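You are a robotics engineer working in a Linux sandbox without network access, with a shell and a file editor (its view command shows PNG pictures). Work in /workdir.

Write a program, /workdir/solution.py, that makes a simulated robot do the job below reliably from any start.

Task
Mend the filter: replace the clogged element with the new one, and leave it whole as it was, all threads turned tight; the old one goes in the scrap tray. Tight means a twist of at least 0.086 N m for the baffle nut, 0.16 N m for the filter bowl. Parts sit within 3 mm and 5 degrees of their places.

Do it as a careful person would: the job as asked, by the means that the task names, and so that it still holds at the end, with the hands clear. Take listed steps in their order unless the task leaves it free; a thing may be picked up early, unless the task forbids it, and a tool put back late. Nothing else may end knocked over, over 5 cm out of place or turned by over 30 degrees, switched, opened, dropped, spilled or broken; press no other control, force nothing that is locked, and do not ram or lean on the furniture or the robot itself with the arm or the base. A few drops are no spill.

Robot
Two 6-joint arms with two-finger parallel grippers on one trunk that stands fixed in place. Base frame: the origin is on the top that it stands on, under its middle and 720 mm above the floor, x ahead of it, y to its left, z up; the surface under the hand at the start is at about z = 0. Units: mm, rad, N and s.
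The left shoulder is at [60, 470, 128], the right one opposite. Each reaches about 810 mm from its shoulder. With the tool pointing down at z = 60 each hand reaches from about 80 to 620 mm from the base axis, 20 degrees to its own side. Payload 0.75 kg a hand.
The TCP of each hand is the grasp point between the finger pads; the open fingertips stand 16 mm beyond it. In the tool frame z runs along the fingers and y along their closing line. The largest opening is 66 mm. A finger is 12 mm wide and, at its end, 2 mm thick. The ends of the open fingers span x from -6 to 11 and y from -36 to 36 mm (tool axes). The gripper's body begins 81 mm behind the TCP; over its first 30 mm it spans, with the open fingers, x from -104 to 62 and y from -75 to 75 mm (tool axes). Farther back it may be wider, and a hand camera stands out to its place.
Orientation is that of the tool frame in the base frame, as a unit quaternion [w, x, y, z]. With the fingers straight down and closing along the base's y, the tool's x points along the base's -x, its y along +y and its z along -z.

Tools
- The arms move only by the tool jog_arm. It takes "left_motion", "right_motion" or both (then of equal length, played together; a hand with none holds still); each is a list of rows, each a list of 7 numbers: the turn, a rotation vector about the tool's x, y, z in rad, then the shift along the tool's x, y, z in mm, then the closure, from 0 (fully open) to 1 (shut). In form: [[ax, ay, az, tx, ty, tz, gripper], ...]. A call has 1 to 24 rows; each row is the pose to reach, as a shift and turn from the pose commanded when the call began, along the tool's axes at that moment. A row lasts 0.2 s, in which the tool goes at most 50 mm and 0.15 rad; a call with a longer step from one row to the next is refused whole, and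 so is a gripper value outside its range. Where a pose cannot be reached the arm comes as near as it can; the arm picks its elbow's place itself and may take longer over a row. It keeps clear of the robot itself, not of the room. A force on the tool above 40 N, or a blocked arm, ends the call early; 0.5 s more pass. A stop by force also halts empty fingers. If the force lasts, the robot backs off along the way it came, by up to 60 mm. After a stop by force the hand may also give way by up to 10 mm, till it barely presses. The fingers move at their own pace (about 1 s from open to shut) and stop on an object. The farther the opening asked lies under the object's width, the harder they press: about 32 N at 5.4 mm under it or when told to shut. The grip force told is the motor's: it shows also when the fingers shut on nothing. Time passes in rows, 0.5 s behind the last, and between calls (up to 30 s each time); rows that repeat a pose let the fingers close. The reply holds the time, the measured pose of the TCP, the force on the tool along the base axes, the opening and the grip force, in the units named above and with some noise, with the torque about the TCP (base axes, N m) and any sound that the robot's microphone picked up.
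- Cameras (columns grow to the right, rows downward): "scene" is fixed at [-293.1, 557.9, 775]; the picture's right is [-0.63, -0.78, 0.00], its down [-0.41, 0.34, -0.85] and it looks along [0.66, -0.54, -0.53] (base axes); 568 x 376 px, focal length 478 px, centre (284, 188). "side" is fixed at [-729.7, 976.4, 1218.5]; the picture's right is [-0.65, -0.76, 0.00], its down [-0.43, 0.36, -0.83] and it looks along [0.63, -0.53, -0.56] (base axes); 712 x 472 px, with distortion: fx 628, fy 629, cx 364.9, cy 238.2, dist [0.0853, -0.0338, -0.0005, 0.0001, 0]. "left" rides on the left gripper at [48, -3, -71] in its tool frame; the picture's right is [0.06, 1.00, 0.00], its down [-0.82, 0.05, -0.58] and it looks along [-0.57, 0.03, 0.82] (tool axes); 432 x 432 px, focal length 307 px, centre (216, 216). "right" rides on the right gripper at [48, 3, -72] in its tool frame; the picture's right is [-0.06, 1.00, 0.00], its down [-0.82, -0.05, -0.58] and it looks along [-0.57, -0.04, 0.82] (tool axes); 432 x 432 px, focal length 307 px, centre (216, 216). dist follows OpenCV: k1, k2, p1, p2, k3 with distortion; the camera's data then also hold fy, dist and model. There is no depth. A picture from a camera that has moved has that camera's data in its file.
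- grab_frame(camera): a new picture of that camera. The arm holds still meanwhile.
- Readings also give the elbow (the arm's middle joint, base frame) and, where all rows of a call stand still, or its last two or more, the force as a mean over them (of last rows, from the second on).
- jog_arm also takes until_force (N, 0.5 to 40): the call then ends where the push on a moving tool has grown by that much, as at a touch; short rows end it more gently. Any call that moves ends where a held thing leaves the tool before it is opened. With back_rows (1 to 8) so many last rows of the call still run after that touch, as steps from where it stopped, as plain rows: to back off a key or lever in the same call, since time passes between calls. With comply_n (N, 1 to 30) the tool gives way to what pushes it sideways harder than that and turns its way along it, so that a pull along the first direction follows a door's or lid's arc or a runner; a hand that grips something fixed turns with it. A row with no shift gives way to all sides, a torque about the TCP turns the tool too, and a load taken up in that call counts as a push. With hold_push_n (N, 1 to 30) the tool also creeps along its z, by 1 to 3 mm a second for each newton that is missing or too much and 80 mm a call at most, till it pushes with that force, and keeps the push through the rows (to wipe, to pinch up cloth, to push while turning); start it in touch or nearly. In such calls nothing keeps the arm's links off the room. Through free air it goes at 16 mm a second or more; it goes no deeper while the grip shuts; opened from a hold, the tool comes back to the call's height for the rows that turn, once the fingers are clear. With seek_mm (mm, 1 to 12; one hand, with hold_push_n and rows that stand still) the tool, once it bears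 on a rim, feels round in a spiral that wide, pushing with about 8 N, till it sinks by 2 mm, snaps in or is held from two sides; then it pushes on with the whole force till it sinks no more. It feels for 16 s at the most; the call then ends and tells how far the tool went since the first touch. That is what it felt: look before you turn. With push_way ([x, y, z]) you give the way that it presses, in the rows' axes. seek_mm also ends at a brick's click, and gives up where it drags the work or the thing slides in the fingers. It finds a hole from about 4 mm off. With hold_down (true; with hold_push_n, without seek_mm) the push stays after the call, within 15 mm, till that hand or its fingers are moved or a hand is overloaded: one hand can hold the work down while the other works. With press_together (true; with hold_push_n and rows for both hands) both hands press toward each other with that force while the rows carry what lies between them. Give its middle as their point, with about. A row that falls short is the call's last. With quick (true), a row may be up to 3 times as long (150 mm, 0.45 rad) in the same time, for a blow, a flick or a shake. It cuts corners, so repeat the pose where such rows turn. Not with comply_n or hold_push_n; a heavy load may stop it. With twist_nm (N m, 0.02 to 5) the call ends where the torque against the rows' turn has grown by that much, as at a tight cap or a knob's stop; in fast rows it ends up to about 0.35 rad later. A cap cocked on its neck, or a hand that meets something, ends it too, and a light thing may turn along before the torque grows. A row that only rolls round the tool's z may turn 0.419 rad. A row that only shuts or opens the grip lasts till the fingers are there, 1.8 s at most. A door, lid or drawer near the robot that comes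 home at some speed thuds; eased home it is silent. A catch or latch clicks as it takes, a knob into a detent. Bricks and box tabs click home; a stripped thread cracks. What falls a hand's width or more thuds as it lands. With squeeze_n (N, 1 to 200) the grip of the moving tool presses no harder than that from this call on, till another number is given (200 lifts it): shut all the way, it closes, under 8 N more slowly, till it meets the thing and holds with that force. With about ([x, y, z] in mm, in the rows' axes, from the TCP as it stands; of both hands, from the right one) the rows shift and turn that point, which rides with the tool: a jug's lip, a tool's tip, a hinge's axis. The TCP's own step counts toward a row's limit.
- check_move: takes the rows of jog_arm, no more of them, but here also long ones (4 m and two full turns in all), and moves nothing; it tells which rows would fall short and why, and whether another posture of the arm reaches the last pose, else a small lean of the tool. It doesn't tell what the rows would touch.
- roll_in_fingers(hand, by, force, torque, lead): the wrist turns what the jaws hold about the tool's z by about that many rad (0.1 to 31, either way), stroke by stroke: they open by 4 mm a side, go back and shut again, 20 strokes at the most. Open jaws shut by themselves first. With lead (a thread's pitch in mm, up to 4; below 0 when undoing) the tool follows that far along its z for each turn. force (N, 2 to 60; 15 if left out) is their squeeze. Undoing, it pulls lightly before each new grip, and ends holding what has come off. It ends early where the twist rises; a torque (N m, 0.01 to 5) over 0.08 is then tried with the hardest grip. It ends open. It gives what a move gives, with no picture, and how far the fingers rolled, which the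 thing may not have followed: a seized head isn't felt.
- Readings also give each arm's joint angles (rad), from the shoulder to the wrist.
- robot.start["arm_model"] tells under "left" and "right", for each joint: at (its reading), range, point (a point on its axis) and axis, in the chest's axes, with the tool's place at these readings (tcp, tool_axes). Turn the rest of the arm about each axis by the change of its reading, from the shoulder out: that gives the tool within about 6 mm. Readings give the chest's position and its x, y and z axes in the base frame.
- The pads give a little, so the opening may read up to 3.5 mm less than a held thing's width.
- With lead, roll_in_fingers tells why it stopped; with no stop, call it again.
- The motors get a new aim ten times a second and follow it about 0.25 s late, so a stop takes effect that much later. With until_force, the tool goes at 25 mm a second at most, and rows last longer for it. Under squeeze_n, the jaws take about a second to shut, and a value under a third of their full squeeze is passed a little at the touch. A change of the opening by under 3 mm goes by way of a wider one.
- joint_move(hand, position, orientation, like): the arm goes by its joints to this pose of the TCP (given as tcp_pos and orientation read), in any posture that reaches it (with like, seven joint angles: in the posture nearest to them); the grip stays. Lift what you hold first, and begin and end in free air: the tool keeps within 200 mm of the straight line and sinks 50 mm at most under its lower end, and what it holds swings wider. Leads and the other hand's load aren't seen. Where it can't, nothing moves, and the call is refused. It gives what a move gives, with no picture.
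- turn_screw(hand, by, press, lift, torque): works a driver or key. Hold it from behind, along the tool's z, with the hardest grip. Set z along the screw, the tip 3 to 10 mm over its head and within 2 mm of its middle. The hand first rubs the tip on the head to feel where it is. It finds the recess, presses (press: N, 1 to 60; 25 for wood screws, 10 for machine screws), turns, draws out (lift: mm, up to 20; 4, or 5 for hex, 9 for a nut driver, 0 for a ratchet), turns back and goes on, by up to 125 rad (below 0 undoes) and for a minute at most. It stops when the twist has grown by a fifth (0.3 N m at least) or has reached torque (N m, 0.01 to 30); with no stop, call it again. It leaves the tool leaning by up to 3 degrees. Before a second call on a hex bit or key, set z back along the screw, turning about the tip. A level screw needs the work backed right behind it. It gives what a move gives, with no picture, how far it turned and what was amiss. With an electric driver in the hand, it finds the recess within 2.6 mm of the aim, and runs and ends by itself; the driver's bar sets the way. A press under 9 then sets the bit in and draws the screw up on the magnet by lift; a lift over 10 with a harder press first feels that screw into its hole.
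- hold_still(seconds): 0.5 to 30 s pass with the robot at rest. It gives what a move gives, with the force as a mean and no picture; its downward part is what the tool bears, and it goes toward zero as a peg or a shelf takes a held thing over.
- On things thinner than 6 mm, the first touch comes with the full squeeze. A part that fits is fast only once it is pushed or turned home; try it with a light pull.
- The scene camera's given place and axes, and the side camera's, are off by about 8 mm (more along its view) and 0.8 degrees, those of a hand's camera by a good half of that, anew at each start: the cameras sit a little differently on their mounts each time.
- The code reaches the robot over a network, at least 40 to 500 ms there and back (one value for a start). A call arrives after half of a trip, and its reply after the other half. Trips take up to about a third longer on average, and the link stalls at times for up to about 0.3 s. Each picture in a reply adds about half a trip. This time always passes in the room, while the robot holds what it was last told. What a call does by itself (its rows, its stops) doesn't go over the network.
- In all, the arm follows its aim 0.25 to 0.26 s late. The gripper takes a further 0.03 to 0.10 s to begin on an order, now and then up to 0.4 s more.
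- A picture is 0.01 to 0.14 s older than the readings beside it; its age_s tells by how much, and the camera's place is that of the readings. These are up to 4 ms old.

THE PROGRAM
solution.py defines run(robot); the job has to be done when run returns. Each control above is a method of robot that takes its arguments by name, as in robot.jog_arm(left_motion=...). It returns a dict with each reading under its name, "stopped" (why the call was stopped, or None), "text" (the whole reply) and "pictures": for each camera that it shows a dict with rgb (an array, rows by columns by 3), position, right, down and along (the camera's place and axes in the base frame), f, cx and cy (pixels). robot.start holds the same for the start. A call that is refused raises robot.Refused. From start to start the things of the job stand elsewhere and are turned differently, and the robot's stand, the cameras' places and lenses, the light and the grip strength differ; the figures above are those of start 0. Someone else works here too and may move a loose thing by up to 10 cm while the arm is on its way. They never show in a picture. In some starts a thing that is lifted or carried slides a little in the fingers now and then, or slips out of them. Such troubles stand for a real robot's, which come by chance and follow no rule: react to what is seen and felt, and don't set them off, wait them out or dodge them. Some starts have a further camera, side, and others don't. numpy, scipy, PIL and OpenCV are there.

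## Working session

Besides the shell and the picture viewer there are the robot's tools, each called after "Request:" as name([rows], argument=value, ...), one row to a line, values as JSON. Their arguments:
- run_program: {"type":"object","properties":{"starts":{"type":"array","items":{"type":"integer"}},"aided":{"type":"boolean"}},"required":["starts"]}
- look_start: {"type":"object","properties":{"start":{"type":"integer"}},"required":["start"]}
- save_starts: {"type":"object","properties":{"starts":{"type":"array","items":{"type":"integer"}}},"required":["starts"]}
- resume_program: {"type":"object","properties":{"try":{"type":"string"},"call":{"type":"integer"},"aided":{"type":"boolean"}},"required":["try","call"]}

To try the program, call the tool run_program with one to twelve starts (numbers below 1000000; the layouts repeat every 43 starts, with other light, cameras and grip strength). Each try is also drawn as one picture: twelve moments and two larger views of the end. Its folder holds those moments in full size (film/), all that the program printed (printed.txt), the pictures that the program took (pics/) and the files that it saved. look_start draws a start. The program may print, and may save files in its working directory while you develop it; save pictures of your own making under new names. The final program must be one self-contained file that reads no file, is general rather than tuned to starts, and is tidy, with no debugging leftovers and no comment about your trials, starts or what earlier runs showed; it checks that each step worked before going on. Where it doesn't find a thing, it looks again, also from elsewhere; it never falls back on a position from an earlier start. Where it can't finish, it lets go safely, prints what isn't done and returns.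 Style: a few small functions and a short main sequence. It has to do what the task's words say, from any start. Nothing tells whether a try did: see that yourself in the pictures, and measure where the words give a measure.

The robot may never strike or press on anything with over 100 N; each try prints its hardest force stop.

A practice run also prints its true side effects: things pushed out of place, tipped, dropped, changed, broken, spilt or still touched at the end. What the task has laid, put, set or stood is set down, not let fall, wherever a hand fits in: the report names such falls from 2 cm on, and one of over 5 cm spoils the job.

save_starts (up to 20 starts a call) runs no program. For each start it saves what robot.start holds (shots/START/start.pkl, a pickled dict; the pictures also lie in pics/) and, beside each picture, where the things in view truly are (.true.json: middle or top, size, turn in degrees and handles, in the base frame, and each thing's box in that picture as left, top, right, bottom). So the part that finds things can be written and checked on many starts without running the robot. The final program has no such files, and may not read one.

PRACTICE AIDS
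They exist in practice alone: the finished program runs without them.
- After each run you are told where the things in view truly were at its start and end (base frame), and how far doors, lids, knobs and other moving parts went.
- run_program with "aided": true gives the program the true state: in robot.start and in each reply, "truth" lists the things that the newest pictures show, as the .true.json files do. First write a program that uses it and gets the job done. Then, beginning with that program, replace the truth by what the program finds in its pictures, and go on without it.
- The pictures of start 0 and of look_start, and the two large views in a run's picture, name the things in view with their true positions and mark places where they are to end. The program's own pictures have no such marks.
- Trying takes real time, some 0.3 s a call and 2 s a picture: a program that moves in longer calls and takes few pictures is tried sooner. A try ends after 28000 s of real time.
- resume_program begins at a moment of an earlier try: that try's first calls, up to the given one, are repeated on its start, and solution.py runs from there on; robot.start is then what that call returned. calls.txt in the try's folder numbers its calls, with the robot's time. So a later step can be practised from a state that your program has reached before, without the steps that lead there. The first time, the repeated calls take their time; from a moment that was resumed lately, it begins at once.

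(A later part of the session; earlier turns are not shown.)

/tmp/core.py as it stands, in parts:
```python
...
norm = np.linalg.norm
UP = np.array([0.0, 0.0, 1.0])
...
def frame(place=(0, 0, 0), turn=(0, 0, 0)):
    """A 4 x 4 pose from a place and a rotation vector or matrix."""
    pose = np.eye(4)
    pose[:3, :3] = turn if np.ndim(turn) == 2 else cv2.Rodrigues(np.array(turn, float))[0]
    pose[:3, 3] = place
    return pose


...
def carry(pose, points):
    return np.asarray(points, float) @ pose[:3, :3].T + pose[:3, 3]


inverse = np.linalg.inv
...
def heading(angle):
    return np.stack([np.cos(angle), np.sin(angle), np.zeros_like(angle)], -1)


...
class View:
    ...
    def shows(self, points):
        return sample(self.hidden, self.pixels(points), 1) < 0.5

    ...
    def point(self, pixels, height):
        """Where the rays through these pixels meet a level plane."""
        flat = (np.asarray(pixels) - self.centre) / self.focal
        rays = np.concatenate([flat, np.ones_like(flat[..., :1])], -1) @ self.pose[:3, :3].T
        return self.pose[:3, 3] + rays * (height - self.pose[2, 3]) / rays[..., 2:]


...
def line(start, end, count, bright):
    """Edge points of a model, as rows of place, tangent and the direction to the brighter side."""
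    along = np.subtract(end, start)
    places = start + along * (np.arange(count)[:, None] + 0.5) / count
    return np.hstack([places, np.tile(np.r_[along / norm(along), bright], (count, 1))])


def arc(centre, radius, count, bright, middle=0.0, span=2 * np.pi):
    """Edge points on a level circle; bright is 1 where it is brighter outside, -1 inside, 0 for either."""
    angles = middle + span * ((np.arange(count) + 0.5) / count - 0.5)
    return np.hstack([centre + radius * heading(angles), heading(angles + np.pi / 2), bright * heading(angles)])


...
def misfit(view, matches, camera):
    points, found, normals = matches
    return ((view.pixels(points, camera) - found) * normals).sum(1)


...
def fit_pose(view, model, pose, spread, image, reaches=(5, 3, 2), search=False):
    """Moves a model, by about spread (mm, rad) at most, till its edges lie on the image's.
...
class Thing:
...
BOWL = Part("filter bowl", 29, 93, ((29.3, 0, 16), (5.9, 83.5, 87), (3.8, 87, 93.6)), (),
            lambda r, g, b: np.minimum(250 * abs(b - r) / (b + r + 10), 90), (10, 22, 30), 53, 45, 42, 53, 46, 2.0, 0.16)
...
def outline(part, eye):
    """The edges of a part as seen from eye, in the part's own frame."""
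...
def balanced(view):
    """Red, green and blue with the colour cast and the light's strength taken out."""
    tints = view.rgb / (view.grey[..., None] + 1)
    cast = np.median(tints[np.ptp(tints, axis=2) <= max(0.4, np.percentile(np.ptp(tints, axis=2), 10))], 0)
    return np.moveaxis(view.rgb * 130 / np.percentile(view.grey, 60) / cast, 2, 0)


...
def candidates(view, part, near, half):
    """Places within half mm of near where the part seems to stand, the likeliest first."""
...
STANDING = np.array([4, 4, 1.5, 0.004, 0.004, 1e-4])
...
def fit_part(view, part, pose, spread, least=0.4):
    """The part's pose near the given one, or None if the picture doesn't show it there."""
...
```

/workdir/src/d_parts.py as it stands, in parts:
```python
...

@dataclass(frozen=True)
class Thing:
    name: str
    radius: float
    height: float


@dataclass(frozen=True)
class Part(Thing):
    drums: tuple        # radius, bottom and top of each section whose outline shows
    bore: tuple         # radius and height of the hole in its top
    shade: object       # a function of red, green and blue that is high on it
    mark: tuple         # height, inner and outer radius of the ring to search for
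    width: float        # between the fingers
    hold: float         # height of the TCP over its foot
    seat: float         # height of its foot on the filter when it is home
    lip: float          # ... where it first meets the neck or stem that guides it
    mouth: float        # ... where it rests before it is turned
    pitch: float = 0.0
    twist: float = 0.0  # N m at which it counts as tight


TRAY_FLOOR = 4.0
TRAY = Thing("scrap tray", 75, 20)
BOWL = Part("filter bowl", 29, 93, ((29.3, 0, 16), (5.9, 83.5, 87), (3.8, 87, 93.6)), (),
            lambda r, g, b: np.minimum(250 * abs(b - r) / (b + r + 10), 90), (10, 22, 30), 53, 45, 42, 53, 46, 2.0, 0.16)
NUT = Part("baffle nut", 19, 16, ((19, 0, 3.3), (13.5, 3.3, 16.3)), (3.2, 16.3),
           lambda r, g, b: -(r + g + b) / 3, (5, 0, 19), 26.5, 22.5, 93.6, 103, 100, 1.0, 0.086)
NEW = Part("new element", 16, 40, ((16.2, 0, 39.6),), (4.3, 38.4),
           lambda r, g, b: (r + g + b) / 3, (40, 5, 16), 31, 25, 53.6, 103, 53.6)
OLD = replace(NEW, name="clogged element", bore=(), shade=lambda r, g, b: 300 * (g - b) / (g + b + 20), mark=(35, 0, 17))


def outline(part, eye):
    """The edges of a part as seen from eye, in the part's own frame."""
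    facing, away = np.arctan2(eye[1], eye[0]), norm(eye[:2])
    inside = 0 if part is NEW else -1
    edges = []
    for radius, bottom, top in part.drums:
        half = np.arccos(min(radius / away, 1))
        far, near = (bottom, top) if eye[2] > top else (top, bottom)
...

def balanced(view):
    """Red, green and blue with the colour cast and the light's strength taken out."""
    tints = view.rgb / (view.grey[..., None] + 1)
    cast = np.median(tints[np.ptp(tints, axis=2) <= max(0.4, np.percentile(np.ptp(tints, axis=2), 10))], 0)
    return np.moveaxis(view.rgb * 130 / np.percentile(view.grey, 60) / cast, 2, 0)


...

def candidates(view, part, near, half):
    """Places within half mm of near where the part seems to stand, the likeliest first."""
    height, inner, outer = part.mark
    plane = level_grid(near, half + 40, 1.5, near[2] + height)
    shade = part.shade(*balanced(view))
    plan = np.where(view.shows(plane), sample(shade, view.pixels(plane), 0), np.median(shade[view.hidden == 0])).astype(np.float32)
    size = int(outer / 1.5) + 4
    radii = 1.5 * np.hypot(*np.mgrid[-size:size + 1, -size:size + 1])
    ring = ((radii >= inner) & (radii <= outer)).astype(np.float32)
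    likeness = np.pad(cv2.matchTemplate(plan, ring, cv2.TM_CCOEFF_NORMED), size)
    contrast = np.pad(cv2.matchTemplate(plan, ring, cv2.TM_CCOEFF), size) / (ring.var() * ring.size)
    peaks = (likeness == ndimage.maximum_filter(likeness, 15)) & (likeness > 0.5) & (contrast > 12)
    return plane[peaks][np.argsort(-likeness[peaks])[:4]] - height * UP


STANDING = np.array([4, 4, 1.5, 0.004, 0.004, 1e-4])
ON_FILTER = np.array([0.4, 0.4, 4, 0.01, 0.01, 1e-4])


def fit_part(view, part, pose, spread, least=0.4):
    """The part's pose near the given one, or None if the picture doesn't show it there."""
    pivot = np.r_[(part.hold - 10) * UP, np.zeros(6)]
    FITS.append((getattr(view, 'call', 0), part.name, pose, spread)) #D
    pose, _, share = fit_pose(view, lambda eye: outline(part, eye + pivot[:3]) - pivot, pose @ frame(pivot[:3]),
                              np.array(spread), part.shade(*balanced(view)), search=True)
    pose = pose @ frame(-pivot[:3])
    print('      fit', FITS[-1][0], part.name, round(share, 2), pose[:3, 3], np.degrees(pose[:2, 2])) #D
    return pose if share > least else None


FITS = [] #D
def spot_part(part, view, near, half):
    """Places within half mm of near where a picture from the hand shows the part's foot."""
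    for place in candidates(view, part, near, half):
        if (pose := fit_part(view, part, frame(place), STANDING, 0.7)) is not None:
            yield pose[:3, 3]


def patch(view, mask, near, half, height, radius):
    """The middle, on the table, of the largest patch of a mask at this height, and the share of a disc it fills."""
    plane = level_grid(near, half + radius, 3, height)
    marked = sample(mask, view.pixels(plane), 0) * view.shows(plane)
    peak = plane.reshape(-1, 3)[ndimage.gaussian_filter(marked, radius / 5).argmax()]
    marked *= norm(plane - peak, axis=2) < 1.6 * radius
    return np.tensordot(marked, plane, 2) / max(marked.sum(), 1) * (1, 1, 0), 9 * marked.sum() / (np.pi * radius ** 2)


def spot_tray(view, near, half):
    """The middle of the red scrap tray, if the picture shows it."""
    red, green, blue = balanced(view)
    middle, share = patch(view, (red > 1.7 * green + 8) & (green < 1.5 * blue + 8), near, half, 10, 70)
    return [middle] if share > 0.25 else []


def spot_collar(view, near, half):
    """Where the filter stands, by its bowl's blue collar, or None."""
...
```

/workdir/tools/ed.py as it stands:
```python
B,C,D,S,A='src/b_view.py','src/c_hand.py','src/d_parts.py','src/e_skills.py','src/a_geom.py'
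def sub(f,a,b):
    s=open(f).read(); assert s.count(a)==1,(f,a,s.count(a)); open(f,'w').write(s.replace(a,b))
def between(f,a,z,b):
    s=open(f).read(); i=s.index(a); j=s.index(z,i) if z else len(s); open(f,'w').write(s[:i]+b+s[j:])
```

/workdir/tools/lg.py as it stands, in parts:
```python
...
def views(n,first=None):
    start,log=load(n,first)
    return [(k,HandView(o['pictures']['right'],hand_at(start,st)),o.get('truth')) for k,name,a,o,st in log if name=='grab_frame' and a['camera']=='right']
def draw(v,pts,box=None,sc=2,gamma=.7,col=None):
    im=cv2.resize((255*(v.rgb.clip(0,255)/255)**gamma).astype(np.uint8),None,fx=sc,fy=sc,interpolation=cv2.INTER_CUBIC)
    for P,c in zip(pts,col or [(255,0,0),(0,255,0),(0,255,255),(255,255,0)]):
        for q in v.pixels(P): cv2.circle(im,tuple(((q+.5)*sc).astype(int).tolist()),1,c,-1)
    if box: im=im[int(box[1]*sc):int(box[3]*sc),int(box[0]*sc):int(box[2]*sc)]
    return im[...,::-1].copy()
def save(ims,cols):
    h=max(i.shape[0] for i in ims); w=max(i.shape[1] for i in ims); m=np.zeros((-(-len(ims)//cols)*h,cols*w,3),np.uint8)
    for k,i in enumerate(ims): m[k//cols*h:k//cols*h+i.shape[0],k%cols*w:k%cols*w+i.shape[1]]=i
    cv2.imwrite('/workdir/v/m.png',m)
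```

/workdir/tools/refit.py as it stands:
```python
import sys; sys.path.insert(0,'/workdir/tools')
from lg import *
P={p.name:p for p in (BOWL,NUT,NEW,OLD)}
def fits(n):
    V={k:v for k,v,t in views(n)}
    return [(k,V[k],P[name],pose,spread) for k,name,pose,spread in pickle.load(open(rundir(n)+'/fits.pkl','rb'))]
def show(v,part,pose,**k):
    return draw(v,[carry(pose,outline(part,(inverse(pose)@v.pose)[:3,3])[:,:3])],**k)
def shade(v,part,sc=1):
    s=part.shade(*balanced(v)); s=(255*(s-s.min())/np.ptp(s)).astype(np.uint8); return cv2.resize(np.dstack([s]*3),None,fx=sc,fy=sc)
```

View /workdir/v/m.png

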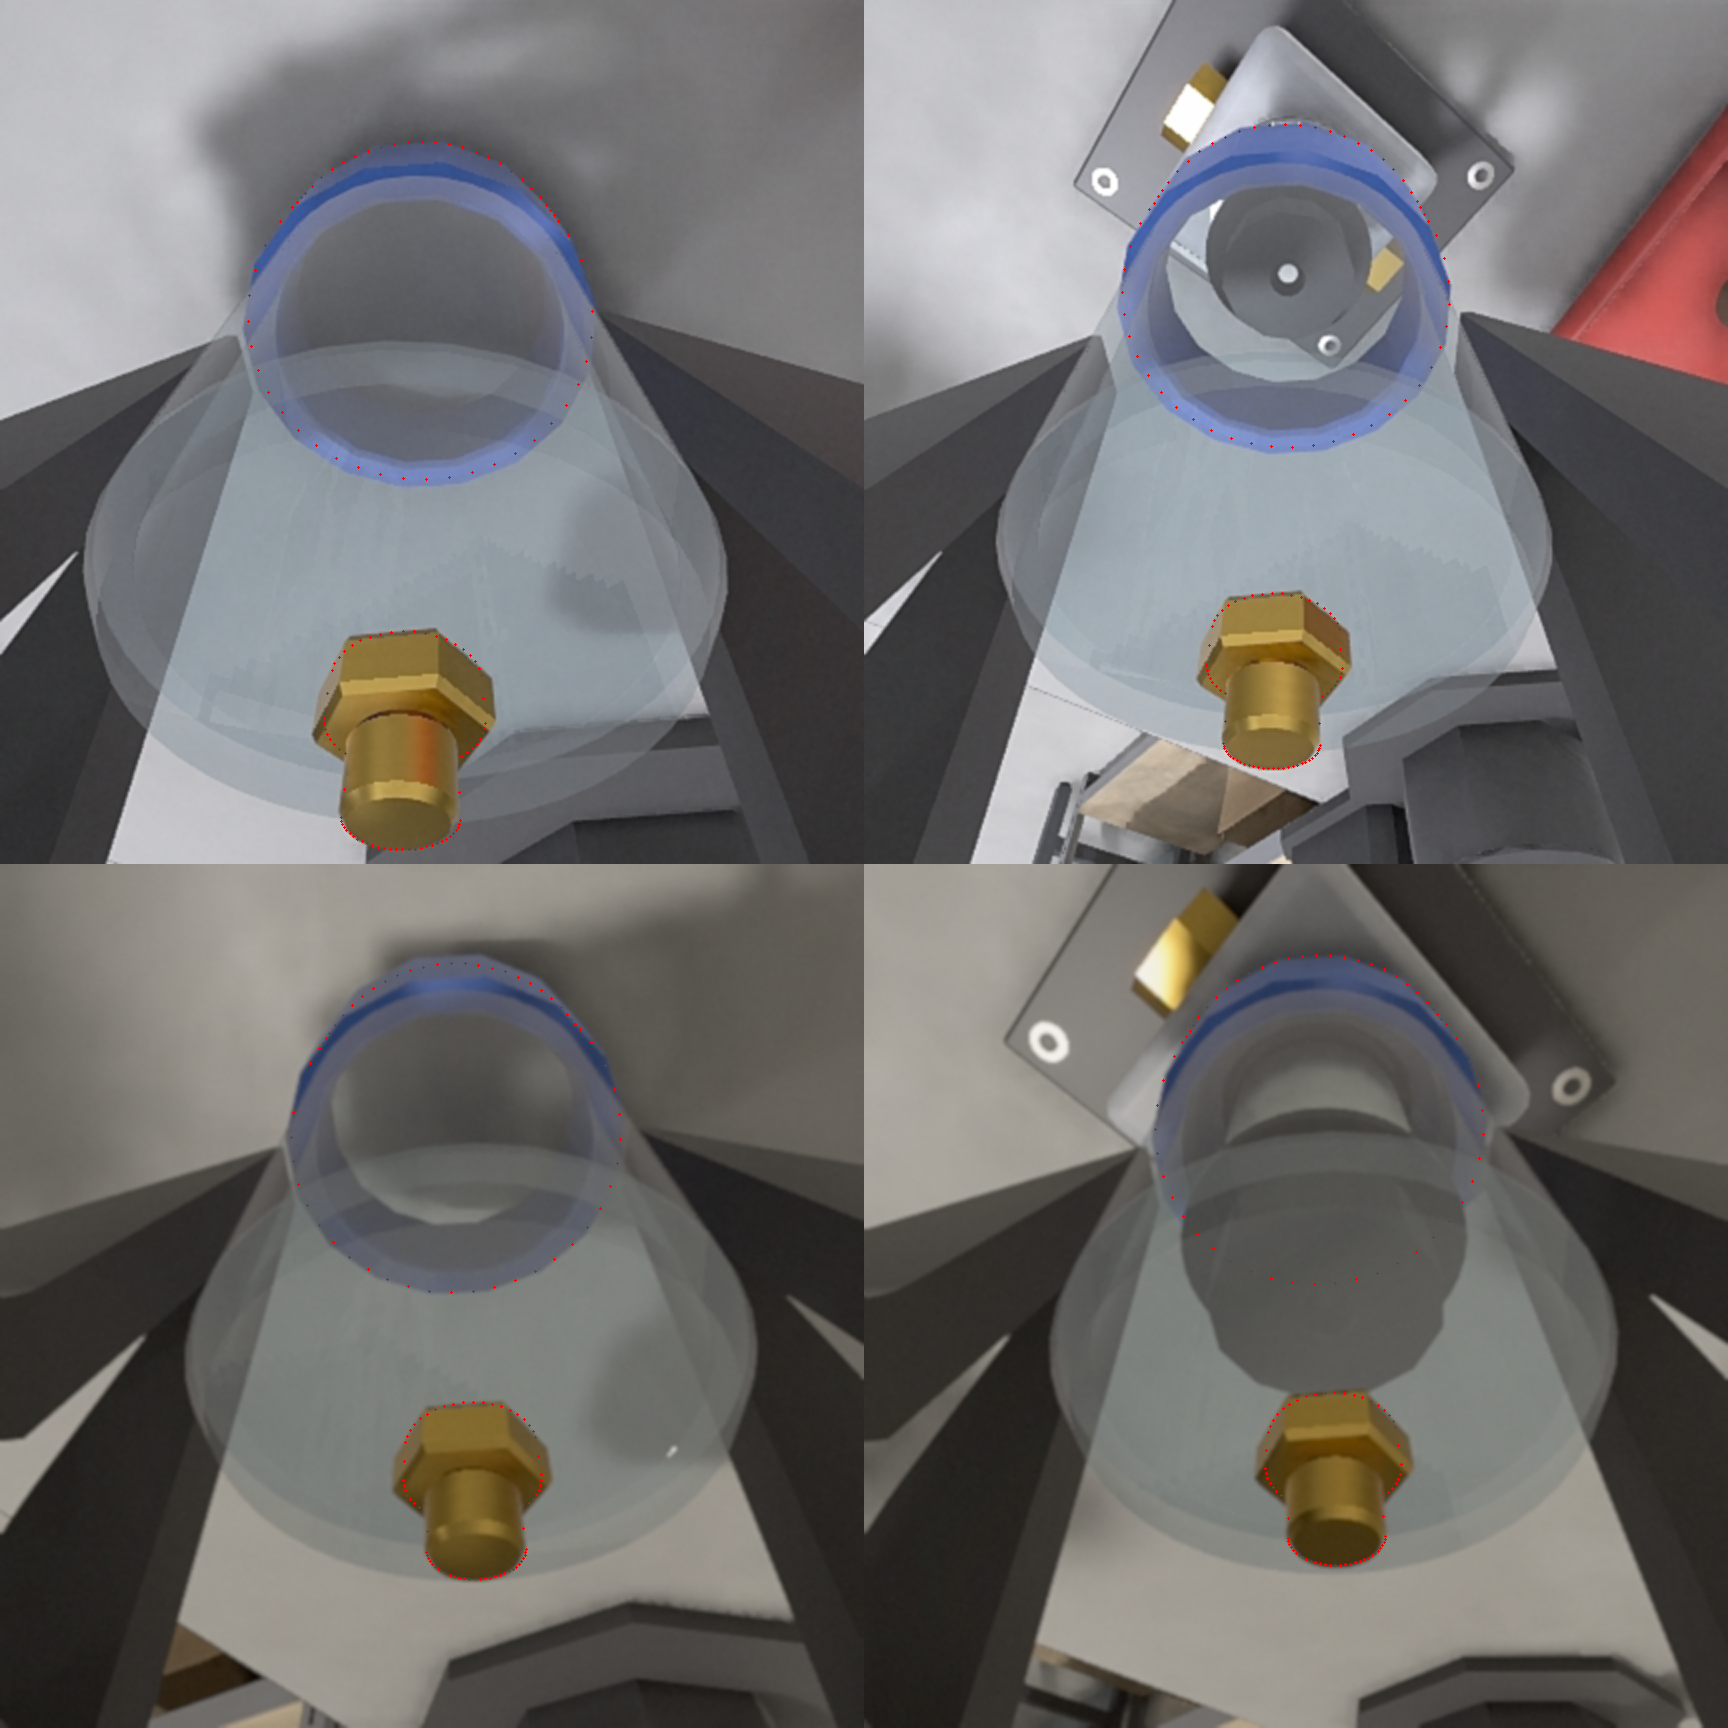

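```bash
cd /workdir && cat > /tmp/a.py <<'E'
import sys; sys.path.insert(0,'tools')
from refit import *
import io,contextlib
D=[]
for n in ((25,30),(25,36),(24,31),(24,33),(24,35)):
  for k,v,part,pose,spread in fits(n):
    if part is BOWL:
        with contextlib.redirect_stdout(io.StringIO()): p=fit_part(v,part,pose,spread,0.4)
        if p is not None: D.append((n,k,v,p,part.shade(*balanced(v)),norm(v.pose[:3,3]-p[:3,3])))
print(len(D),sorted(round(d[5]) for d in D))
def ev(x,detail=False):
    part=replace(BOWL,drums=((x[0],0,x[1]),(x[2],x[3],x[4]),(x[5],x[4],x[6])))
    S=[]
    for n,k,v,p,im,d in D:
        q,m,sh=fit_pose(v,lambda e:outline(part,e),p,np.array([2,2,3,.03,.03,1e-4]),im,(4,2))
        r=misfit(v,m,inverse(q)@v.pose)
        S.append((d,sh,sh*(1-np.mean(r**2)/1.44)))
    S=np.array(S)
    g=[S[(S[:,0]>a)&(S[:,0]<=b)].mean(0) for a,b in ((0,138),(138,170),(170,400))]
    if detail: print(np.array(g))
    return sum(x[2] for x in g)/3
x=np.array([29.3,16,5.9,83.5,87,3.8,93.6]); best=ev(x,True); print(best)
for sc in (1,1,.5):
  for i,st in enumerate([0,1,.2,1,1,.15,.7]):
    if not st: continue
    for s in (1,-1):
        y=x.copy(); y[i]+=s*st*sc; e=ev(y)
        if e>best: best,x=e,y; break
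  print(x,best,flush=True)
ev(x,True)
E
time OMP_NUM_THREADS=1 python3 /tmp/a.py
```

```text
58 [122, 122, 122, 122, 125, 126, 128, 128, 128, 129, 129, 129, 129, 129, 142, 142, 142, 142, 142, 143, 143, 143, 143, 144, 144, 144, 144, 144, 150, 150, 150, 150, 150, 151, 151, 151, 151, 152, 195, 196, 198, 199, 199, 199, 200, 202, 203, 203, 204, 206, 206, 210, 210, 241, 241, 244, 250, 252]
[[126.24   0.56   0.44]
 [146.18   0.71   0.56]
 [212.85   0.87   0.74]]
0.5801609998099512
[29.3  17.    6.1  84.5  87.    3.65 93.6 ] 0.6331309792370186
[29.3 18.   6.1 83.5 87.   3.5 93.6] 0.6606068788941487
[29.3  18.5   6.1  83.   87.    3.58 93.6 ] 0.6726303815653889
[[126.24   0.75   0.61]
 [146.18   0.83   0.67]
 [212.85   0.86   0.73]]
real	0m59.814s
user	0m59.392s
sys	0m0.376s
```

```bash
cd /workdir && python3 - <<'E'
import sys; sys.path.insert(0,'tools')
from ed import *
sub(D,'((29.3, 0, 16), (5.9, 83.5, 87), (3.8, 87, 93.6))','((29.3, 0, 18.3), (6.1, 83, 87), (3.6, 87, 93.6))')
sub(D,'53, 45, 42, 53, 46','53, 50, 42, 53, 46')
E
cat > /tmp/a.py <<'E'
import sys; sys.path.insert(0,'tools')
from refit import *
ims=[]
for k,v,t in views((24,36)):
    if 400<k<470 and v.shows(np.array([[118,-135,28.]])).all(): ims.append(draw(v,[],sc=1)); print(k)
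for k,v,t in views((24,30)):
    if k>390: ims.append(draw(v,[],sc=1)); print(k)
save(ims,4)
E
python3 /tmp/a.py
```

```text
415
419
422
428
459
463
466
393
397
```

View /workdir/v/m.png

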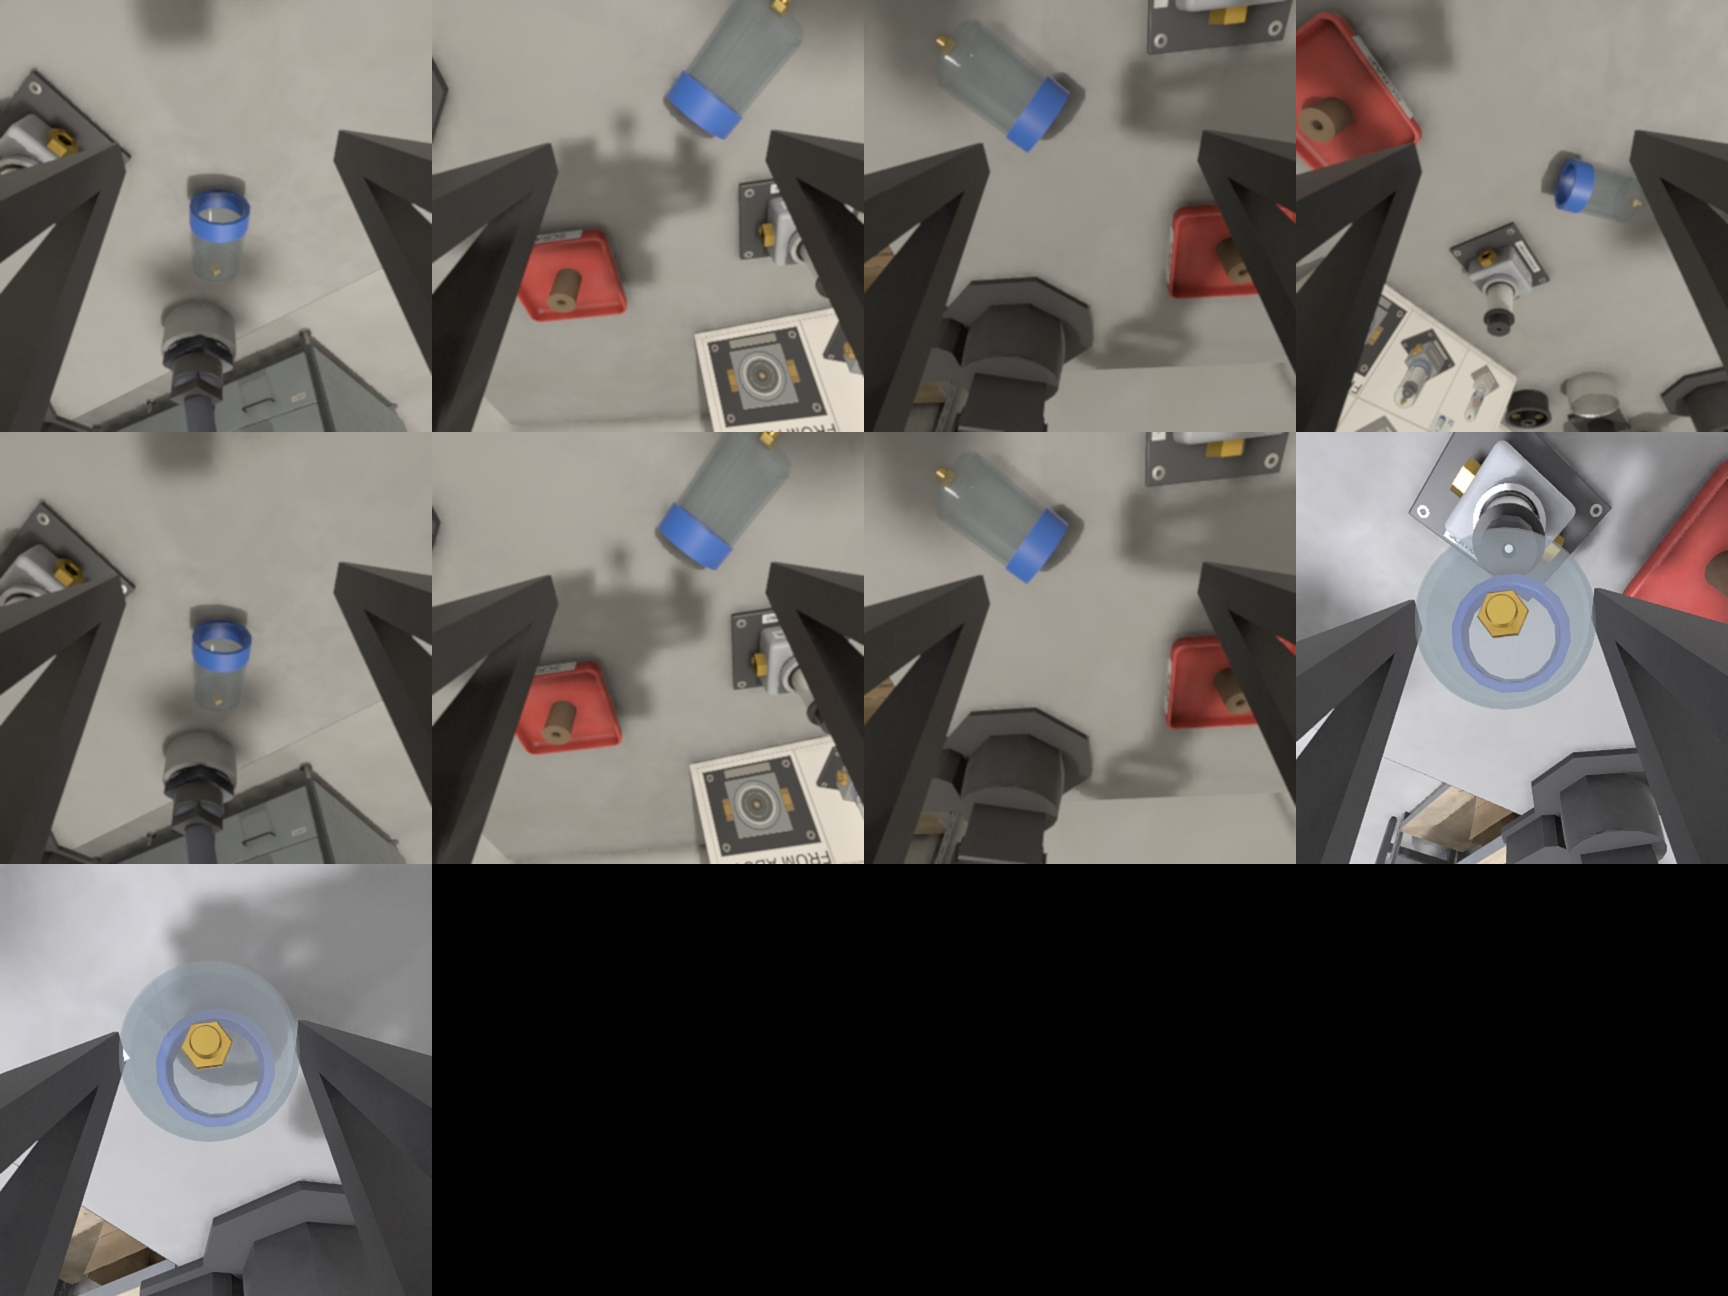

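```bash
cd /workdir && python3 - <<'E'
import sys; sys.path.insert(0,'tools')
from ed import *
between(D,'@dataclass(frozen=True)\nclass Part','def balanced','''@dataclass(frozen=True)
class Part(Thing):
    drums: tuple        # radius, bottom and top of each section whose outline shows
    bore: tuple         # radius and height of the hole in its top
    shade: object       # a function of red, green and blue that is high on it
    mark: tuple         # height, inner and outer radius of the ring to search for
    rests: tuple        # the tilts at which it lies when it has fallen over
    width: float        # between the fingers
    hold: float         # height of the TCP over its foot
    seat: float         # height of its foot on the filter when it is home
    lip: float          # ... where it first meets the neck or stem that guides it
    mouth: float        # ... where it rests before it is turned
    pitch: float = 0.0
    twist: float = 0.0  # N m at which it counts as tight


TRAY_FLOOR = 4.0
TRAY = Thing("scrap tray", 75, 20)
BOWL = Part("filter bowl", 29, 93, drums=((29.3, 0, 18.3), (6.1, 83, 87), (3.6, 87, 93.6)), bore=(),
            shade=lambda r, g, b: np.minimum(250 * abs(b - r) / (b + r + 10), 90), mark=(10, 22, 30), rests=(1.6,),
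            width=53, hold=50, seat=42, lip=53, mouth=46, pitch=2.0, twist=0.16)
NUT = Part("baffle nut", 19, 16, drums=((19, 0, 3.3), (13.5, 3.3, 16.3)), bore=(3.2, 16.3),
           shade=lambda r, g, b: -(r + g + b) / 3, mark=(5, 0, 19), rests=(1.97, np.pi),
           width=26.5, hold=22.5, seat=93.6, lip=103, mouth=100, pitch=1.0, twist=0.086)
NEW = Part("new element", 16, 40, drums=((16.2, 0, 39.6),), bore=(4.3, 38.4),
           shade=lambda r, g, b: (r + g + b) / 3, mark=(40, 5, 16), rests=(np.pi / 2,),
           width=31, hold=25, seat=53.6, lip=103, mouth=53.6)
OLD = replace(NEW, name="clogged element", bore=(), shade=lambda r, g, b: 300 * (g - b) / (g + b + 20), mark=(35, 0, 17))


def outline(part, eye):
    """The edges of a part as seen from eye, in the part's own frame."""
    facing, away = np.arctan2(eye[1], eye[0]), norm(eye[:2])
    inside = 0 if part is NEW else -1
    edges = []
    for radius, bottom, top in part.drums:
        half = np.arccos(min(radius / away, 1))
        drum = [line(radius * out + bottom * UP, radius * out + top * UP, int((top - bottom) / 5) + 1, inside * out)
                for out in heading(facing + half * np.array([-1, 1])) if half]
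        for height, face_seen in ((bottom, eye[2] < bottom), (top, eye[2] > top)):
            if face_seen:
                drum.append(arc(height * UP, radius, 30, inside, facing + np.pi, 2 * (np.pi - half)))
                drum.append(arc(height * UP, radius, 12 if half and part.bore else 0, 0, facing, 2 * half))
            elif half:
                drum.append(arc(height * UP, radius, 20, inside, facing, 2 * half))
        drum = np.vstack(drum)
        rays = eye + (drum[:, :3] - eye) * (1 + np.arange(-95, 95)[:, None, None] / norm(eye))
        for other, low, high in set(part.drums) - {(radius, bottom, top)}:
            clear = ((norm(rays[..., :2], axis=2) > other + 0.3) | (rays[..., 2] < low - 0.3) | (rays[..., 2] > high + 0.3)).all(0)
            drum, rays = drum[clear], rays[:, clear]
        edges.append(drum)
    if part.bore and eye[2] > 0.4 * away:
        edges.append(arc(part.bore[1] * UP, part.bore[0], 24, inside or 1))
    return np.vstack(edges)


def upright(pose):
    return pose[2, 2] > 0.9


def grounded(part, pose):
    """The pose, raised or lowered till the part touches the table."""
    lowest = min(carry(pose, end * UP)[2] - radius * norm(pose[:2, 2]) for radius, *ends in part.drums for end in ends)
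    return frame(-lowest * UP) @ pose


''')
sub(D,'''def candidates(view, part, near, half):
    """Places within half mm of near where the part seems to stand, the likeliest first."""
    height, inner, outer = part.mark
''','''def candidates(view, part, mark, near, half):
    """Places within half mm of near with this mark in the part's shade over them, the likeliest first."""
    height, inner, outer = mark
''')
between(D,'STANDING = ','def patch','''STANDING = np.array([4, 4, 1.5, 0.004, 0.004, 1e-4])
LYING = np.array([2, 4, 4, 0.2, 0.03, 1e-4])
ON_FILTER = np.array([0.4, 0.4, 4, 0.01, 0.01, 1e-4])


def match_part(view, part, pose, spread=None):
    """The part's pose near the given one, and the share of its outline that the picture bears out."""
    if spread is None:
        spread = STANDING if abs(pose[2, 2]) > 0.9 else LYING
    pivot = np.r_[(part.hold - 10 if upright(pose) else part.drums[0][2] / 2) * UP, np.zeros(6)]
    FITS.append((getattr(view, 'call', 0), part.name, pose, spread)) #D
    pose, _, share = fit_pose(view, lambda eye: outline(part, eye + pivot[:3]) - pivot, pose @ frame(pivot[:3]),
                              np.array(spread), part.shade(*balanced(view)), search=True)
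    return pose @ frame(-pivot[:3]), share


def fit_part(view, part, guesses, least, spread=None):
    """The part's best pose near any of the guesses, or None if less than this share of its outline shows."""
    pose, share = max((match_part(view, part, guess, spread) for guess in guesses), key=lambda match: match[1], default=(None, 0))
    if share: print('      fit', FITS[-1][0], part.name, round(share, 2), pose[:3, 3], np.degrees(pose[:2, 2]), pose[2, 2].round(2)) #D
    return pose if share > least else None


FITS = [] #D
def spot_standing(part, view, near, half):
    """Poses within half mm of near in which a picture shows the part standing."""
    for place in candidates(view, part, part.mark, near, half):
        if (pose := fit_part(view, part, [frame(place)], 0.7)) is not None:
            yield pose


def spot_fallen(part, view, near, half):
    """Poses within half mm of near in which a picture shows the part, standing or lying in any way."""
    standing = candidates(view, part, part.mark, near, half)
    radius, _, length = part.drums[0]
    for place in candidates(view, part, (radius, 0, 18), near, half):
        guesses = [frame(foot) for foot in standing if norm(foot - place) < 50]
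        guesses += [grounded(part, frame(place, yaw * UP) @ frame(turn=(0, tilt, 0)) @ frame(-length / 2 * UP))
                    for tilt in part.rests for yaw in np.arange(0, 6 * np.sin(tilt) + 0.3, 0.63)]
        if (pose := fit_part(view, part, guesses, 0.7)) is not None:
            yield pose
    yield from spot_standing(part, view, near, half)


''')
sub(D,'''"""The middle of the red scrap tray, if the picture shows it."""''','''"""The pose of the red scrap tray, if the picture shows it."""''')
sub(D,'return [middle] if share','return [frame(middle)] if share')
E
cat > /tmp/a.py <<'E'
import sys,time; sys.path.insert(0,'tools')
from refit import *
ims=[]
for k,v,t in views((24,36)):
    if 400<k<470 and v.shows(np.array([[118,-135,28.]])).all():
        t=time.time(); print(k, candidates(v,BOWL,(29,0,18),v.point(v.centre*(1,.7),0),280))
        p=next(spot_fallen(BOWL,v,v.point(v.centre*(1,.7),0),280),None); print(time.time()-t)
        ims.append(draw(v,[],sc=1) if p is None else show(v,BOWL,p,sc=1))
for k,v,part,pose,spread in fits((24,30)):
    if k>390:
        for m in (3,5,8): p=fit_part(v,part,[pose],0,np.array([1.4*m,.4,6+m,.02,.055*m,1e-4]))
        ims.append(show(v,BOWL,p,sc=1))
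save(ims,4)
E
OMP_NUM_THREADS=1 python3 /tmp/a.py
```

```text
415 [[ 293.14 -106.02    0.  ]
 [ 132.64 -143.52    0.  ]]
      fit 0 filter bowl 0.32 [304.98 -97.31  32.44] [-33.95  46.08] -0.05
      fit 0 filter bowl 0.86 [ 154.81 -163.65   27.31] [-41.43  39.44] -0.06
6.120066165924072
419 [[ 286.61 -104.49    0.  ]
 [ 160.61 -150.99    0.  ]
 [ 141.11 -167.49    0.  ]
 [ 369.11 -378.99    0.  ]]
      fit 0 filter bowl 0.32 [ 278.12 -100.9    28.65] [16.91 54.73] -0.02
      fit 0 filter bowl 0.86 [ 157.29 -165.85   27.29] [-41.38  39.63] 0.01
4.788705110549927
422 [[ 139.29 -169.63    0.  ]
 [ 157.29 -150.13    0.  ]
 [ 280.29 -273.13    0.  ]
 [ 347.79 -379.63    0.  ]]
      fit 0 filter bowl 0.84 [ 154.79 -167.7    23.32] [-39.97  41.  ] 0.04
2.1898655891418457
428 [[ 286.87 -107.69    0.  ]
 [ 157.87 -143.69    0.  ]
 [ 373.87 -320.69    0.  ]
 [ 141.37 -170.69    0.  ]]
      fit 0 filter bowl 0.3 [ 279.09 -101.45   30.12] [ 9.98 56.  ] -0.12
      fit 0 filter bowl 0.8 [ 155.47 -165.63   29.43] [-40.45  40.46] -0.05
4.814148902893066
459 [[ 294.25 -106.44    0.  ]
 [ 132.25 -143.94    0.  ]]
      fit 0 filter bowl 0.35 [305.23 -97.3   32.48] [-36.66  43.96] -0.04
      fit 0 filter bowl 0.85 [ 154.27 -163.13   26.24] [-41.26  39.62] -0.06
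4.673576593399048
463 [[ 159.5  -150.34    0.  ]
 [ 141.5  -168.34    0.  ]
 [ 287.   -103.84    0.  ]
 [ 371.   -379.84    0.  ]]
      fit 0 filter bowl 0.86 [ 157.28 -165.96   27.83] [-41.37  39.64] 0.01
2.2095470428466797
466 [[ 138.62 -168.87    0.  ]
 [ 158.12 -150.87    0.  ]
 [ 279.62 -273.87    0.  ]
 [ 348.62 -378.87    0.  ]]
      fit 0 filter bowl 0.86 [ 154.38 -167.81   23.4 ] [-39.72  41.24] 0.04
2.268141269683838
      fit 0 filter bowl 0.49 [ 268.12 -116.16  101.47] [7.48 6.99] 0.98
      fit 0 filter bowl 0.53 [ 267.23 -116.6   101.4 ] [8.   7.24] 0.98
      fit 0 filter bowl 0.8 [ 242.54 -139.93  115.19] [24.4 22.7] 0.81
      fit 0 filter bowl 0.49 [ 129.2  -202.54    2.38] [5.21 8.57] 0.98
      fit 0 filter bowl 0.47 [ 129.03 -202.73    2.53] [5.34 8.73] 0.98
      fit 0 filter bowl 0.8 [ 110.2  -232.59   16.61] [17.87 28.55] 0.81
```

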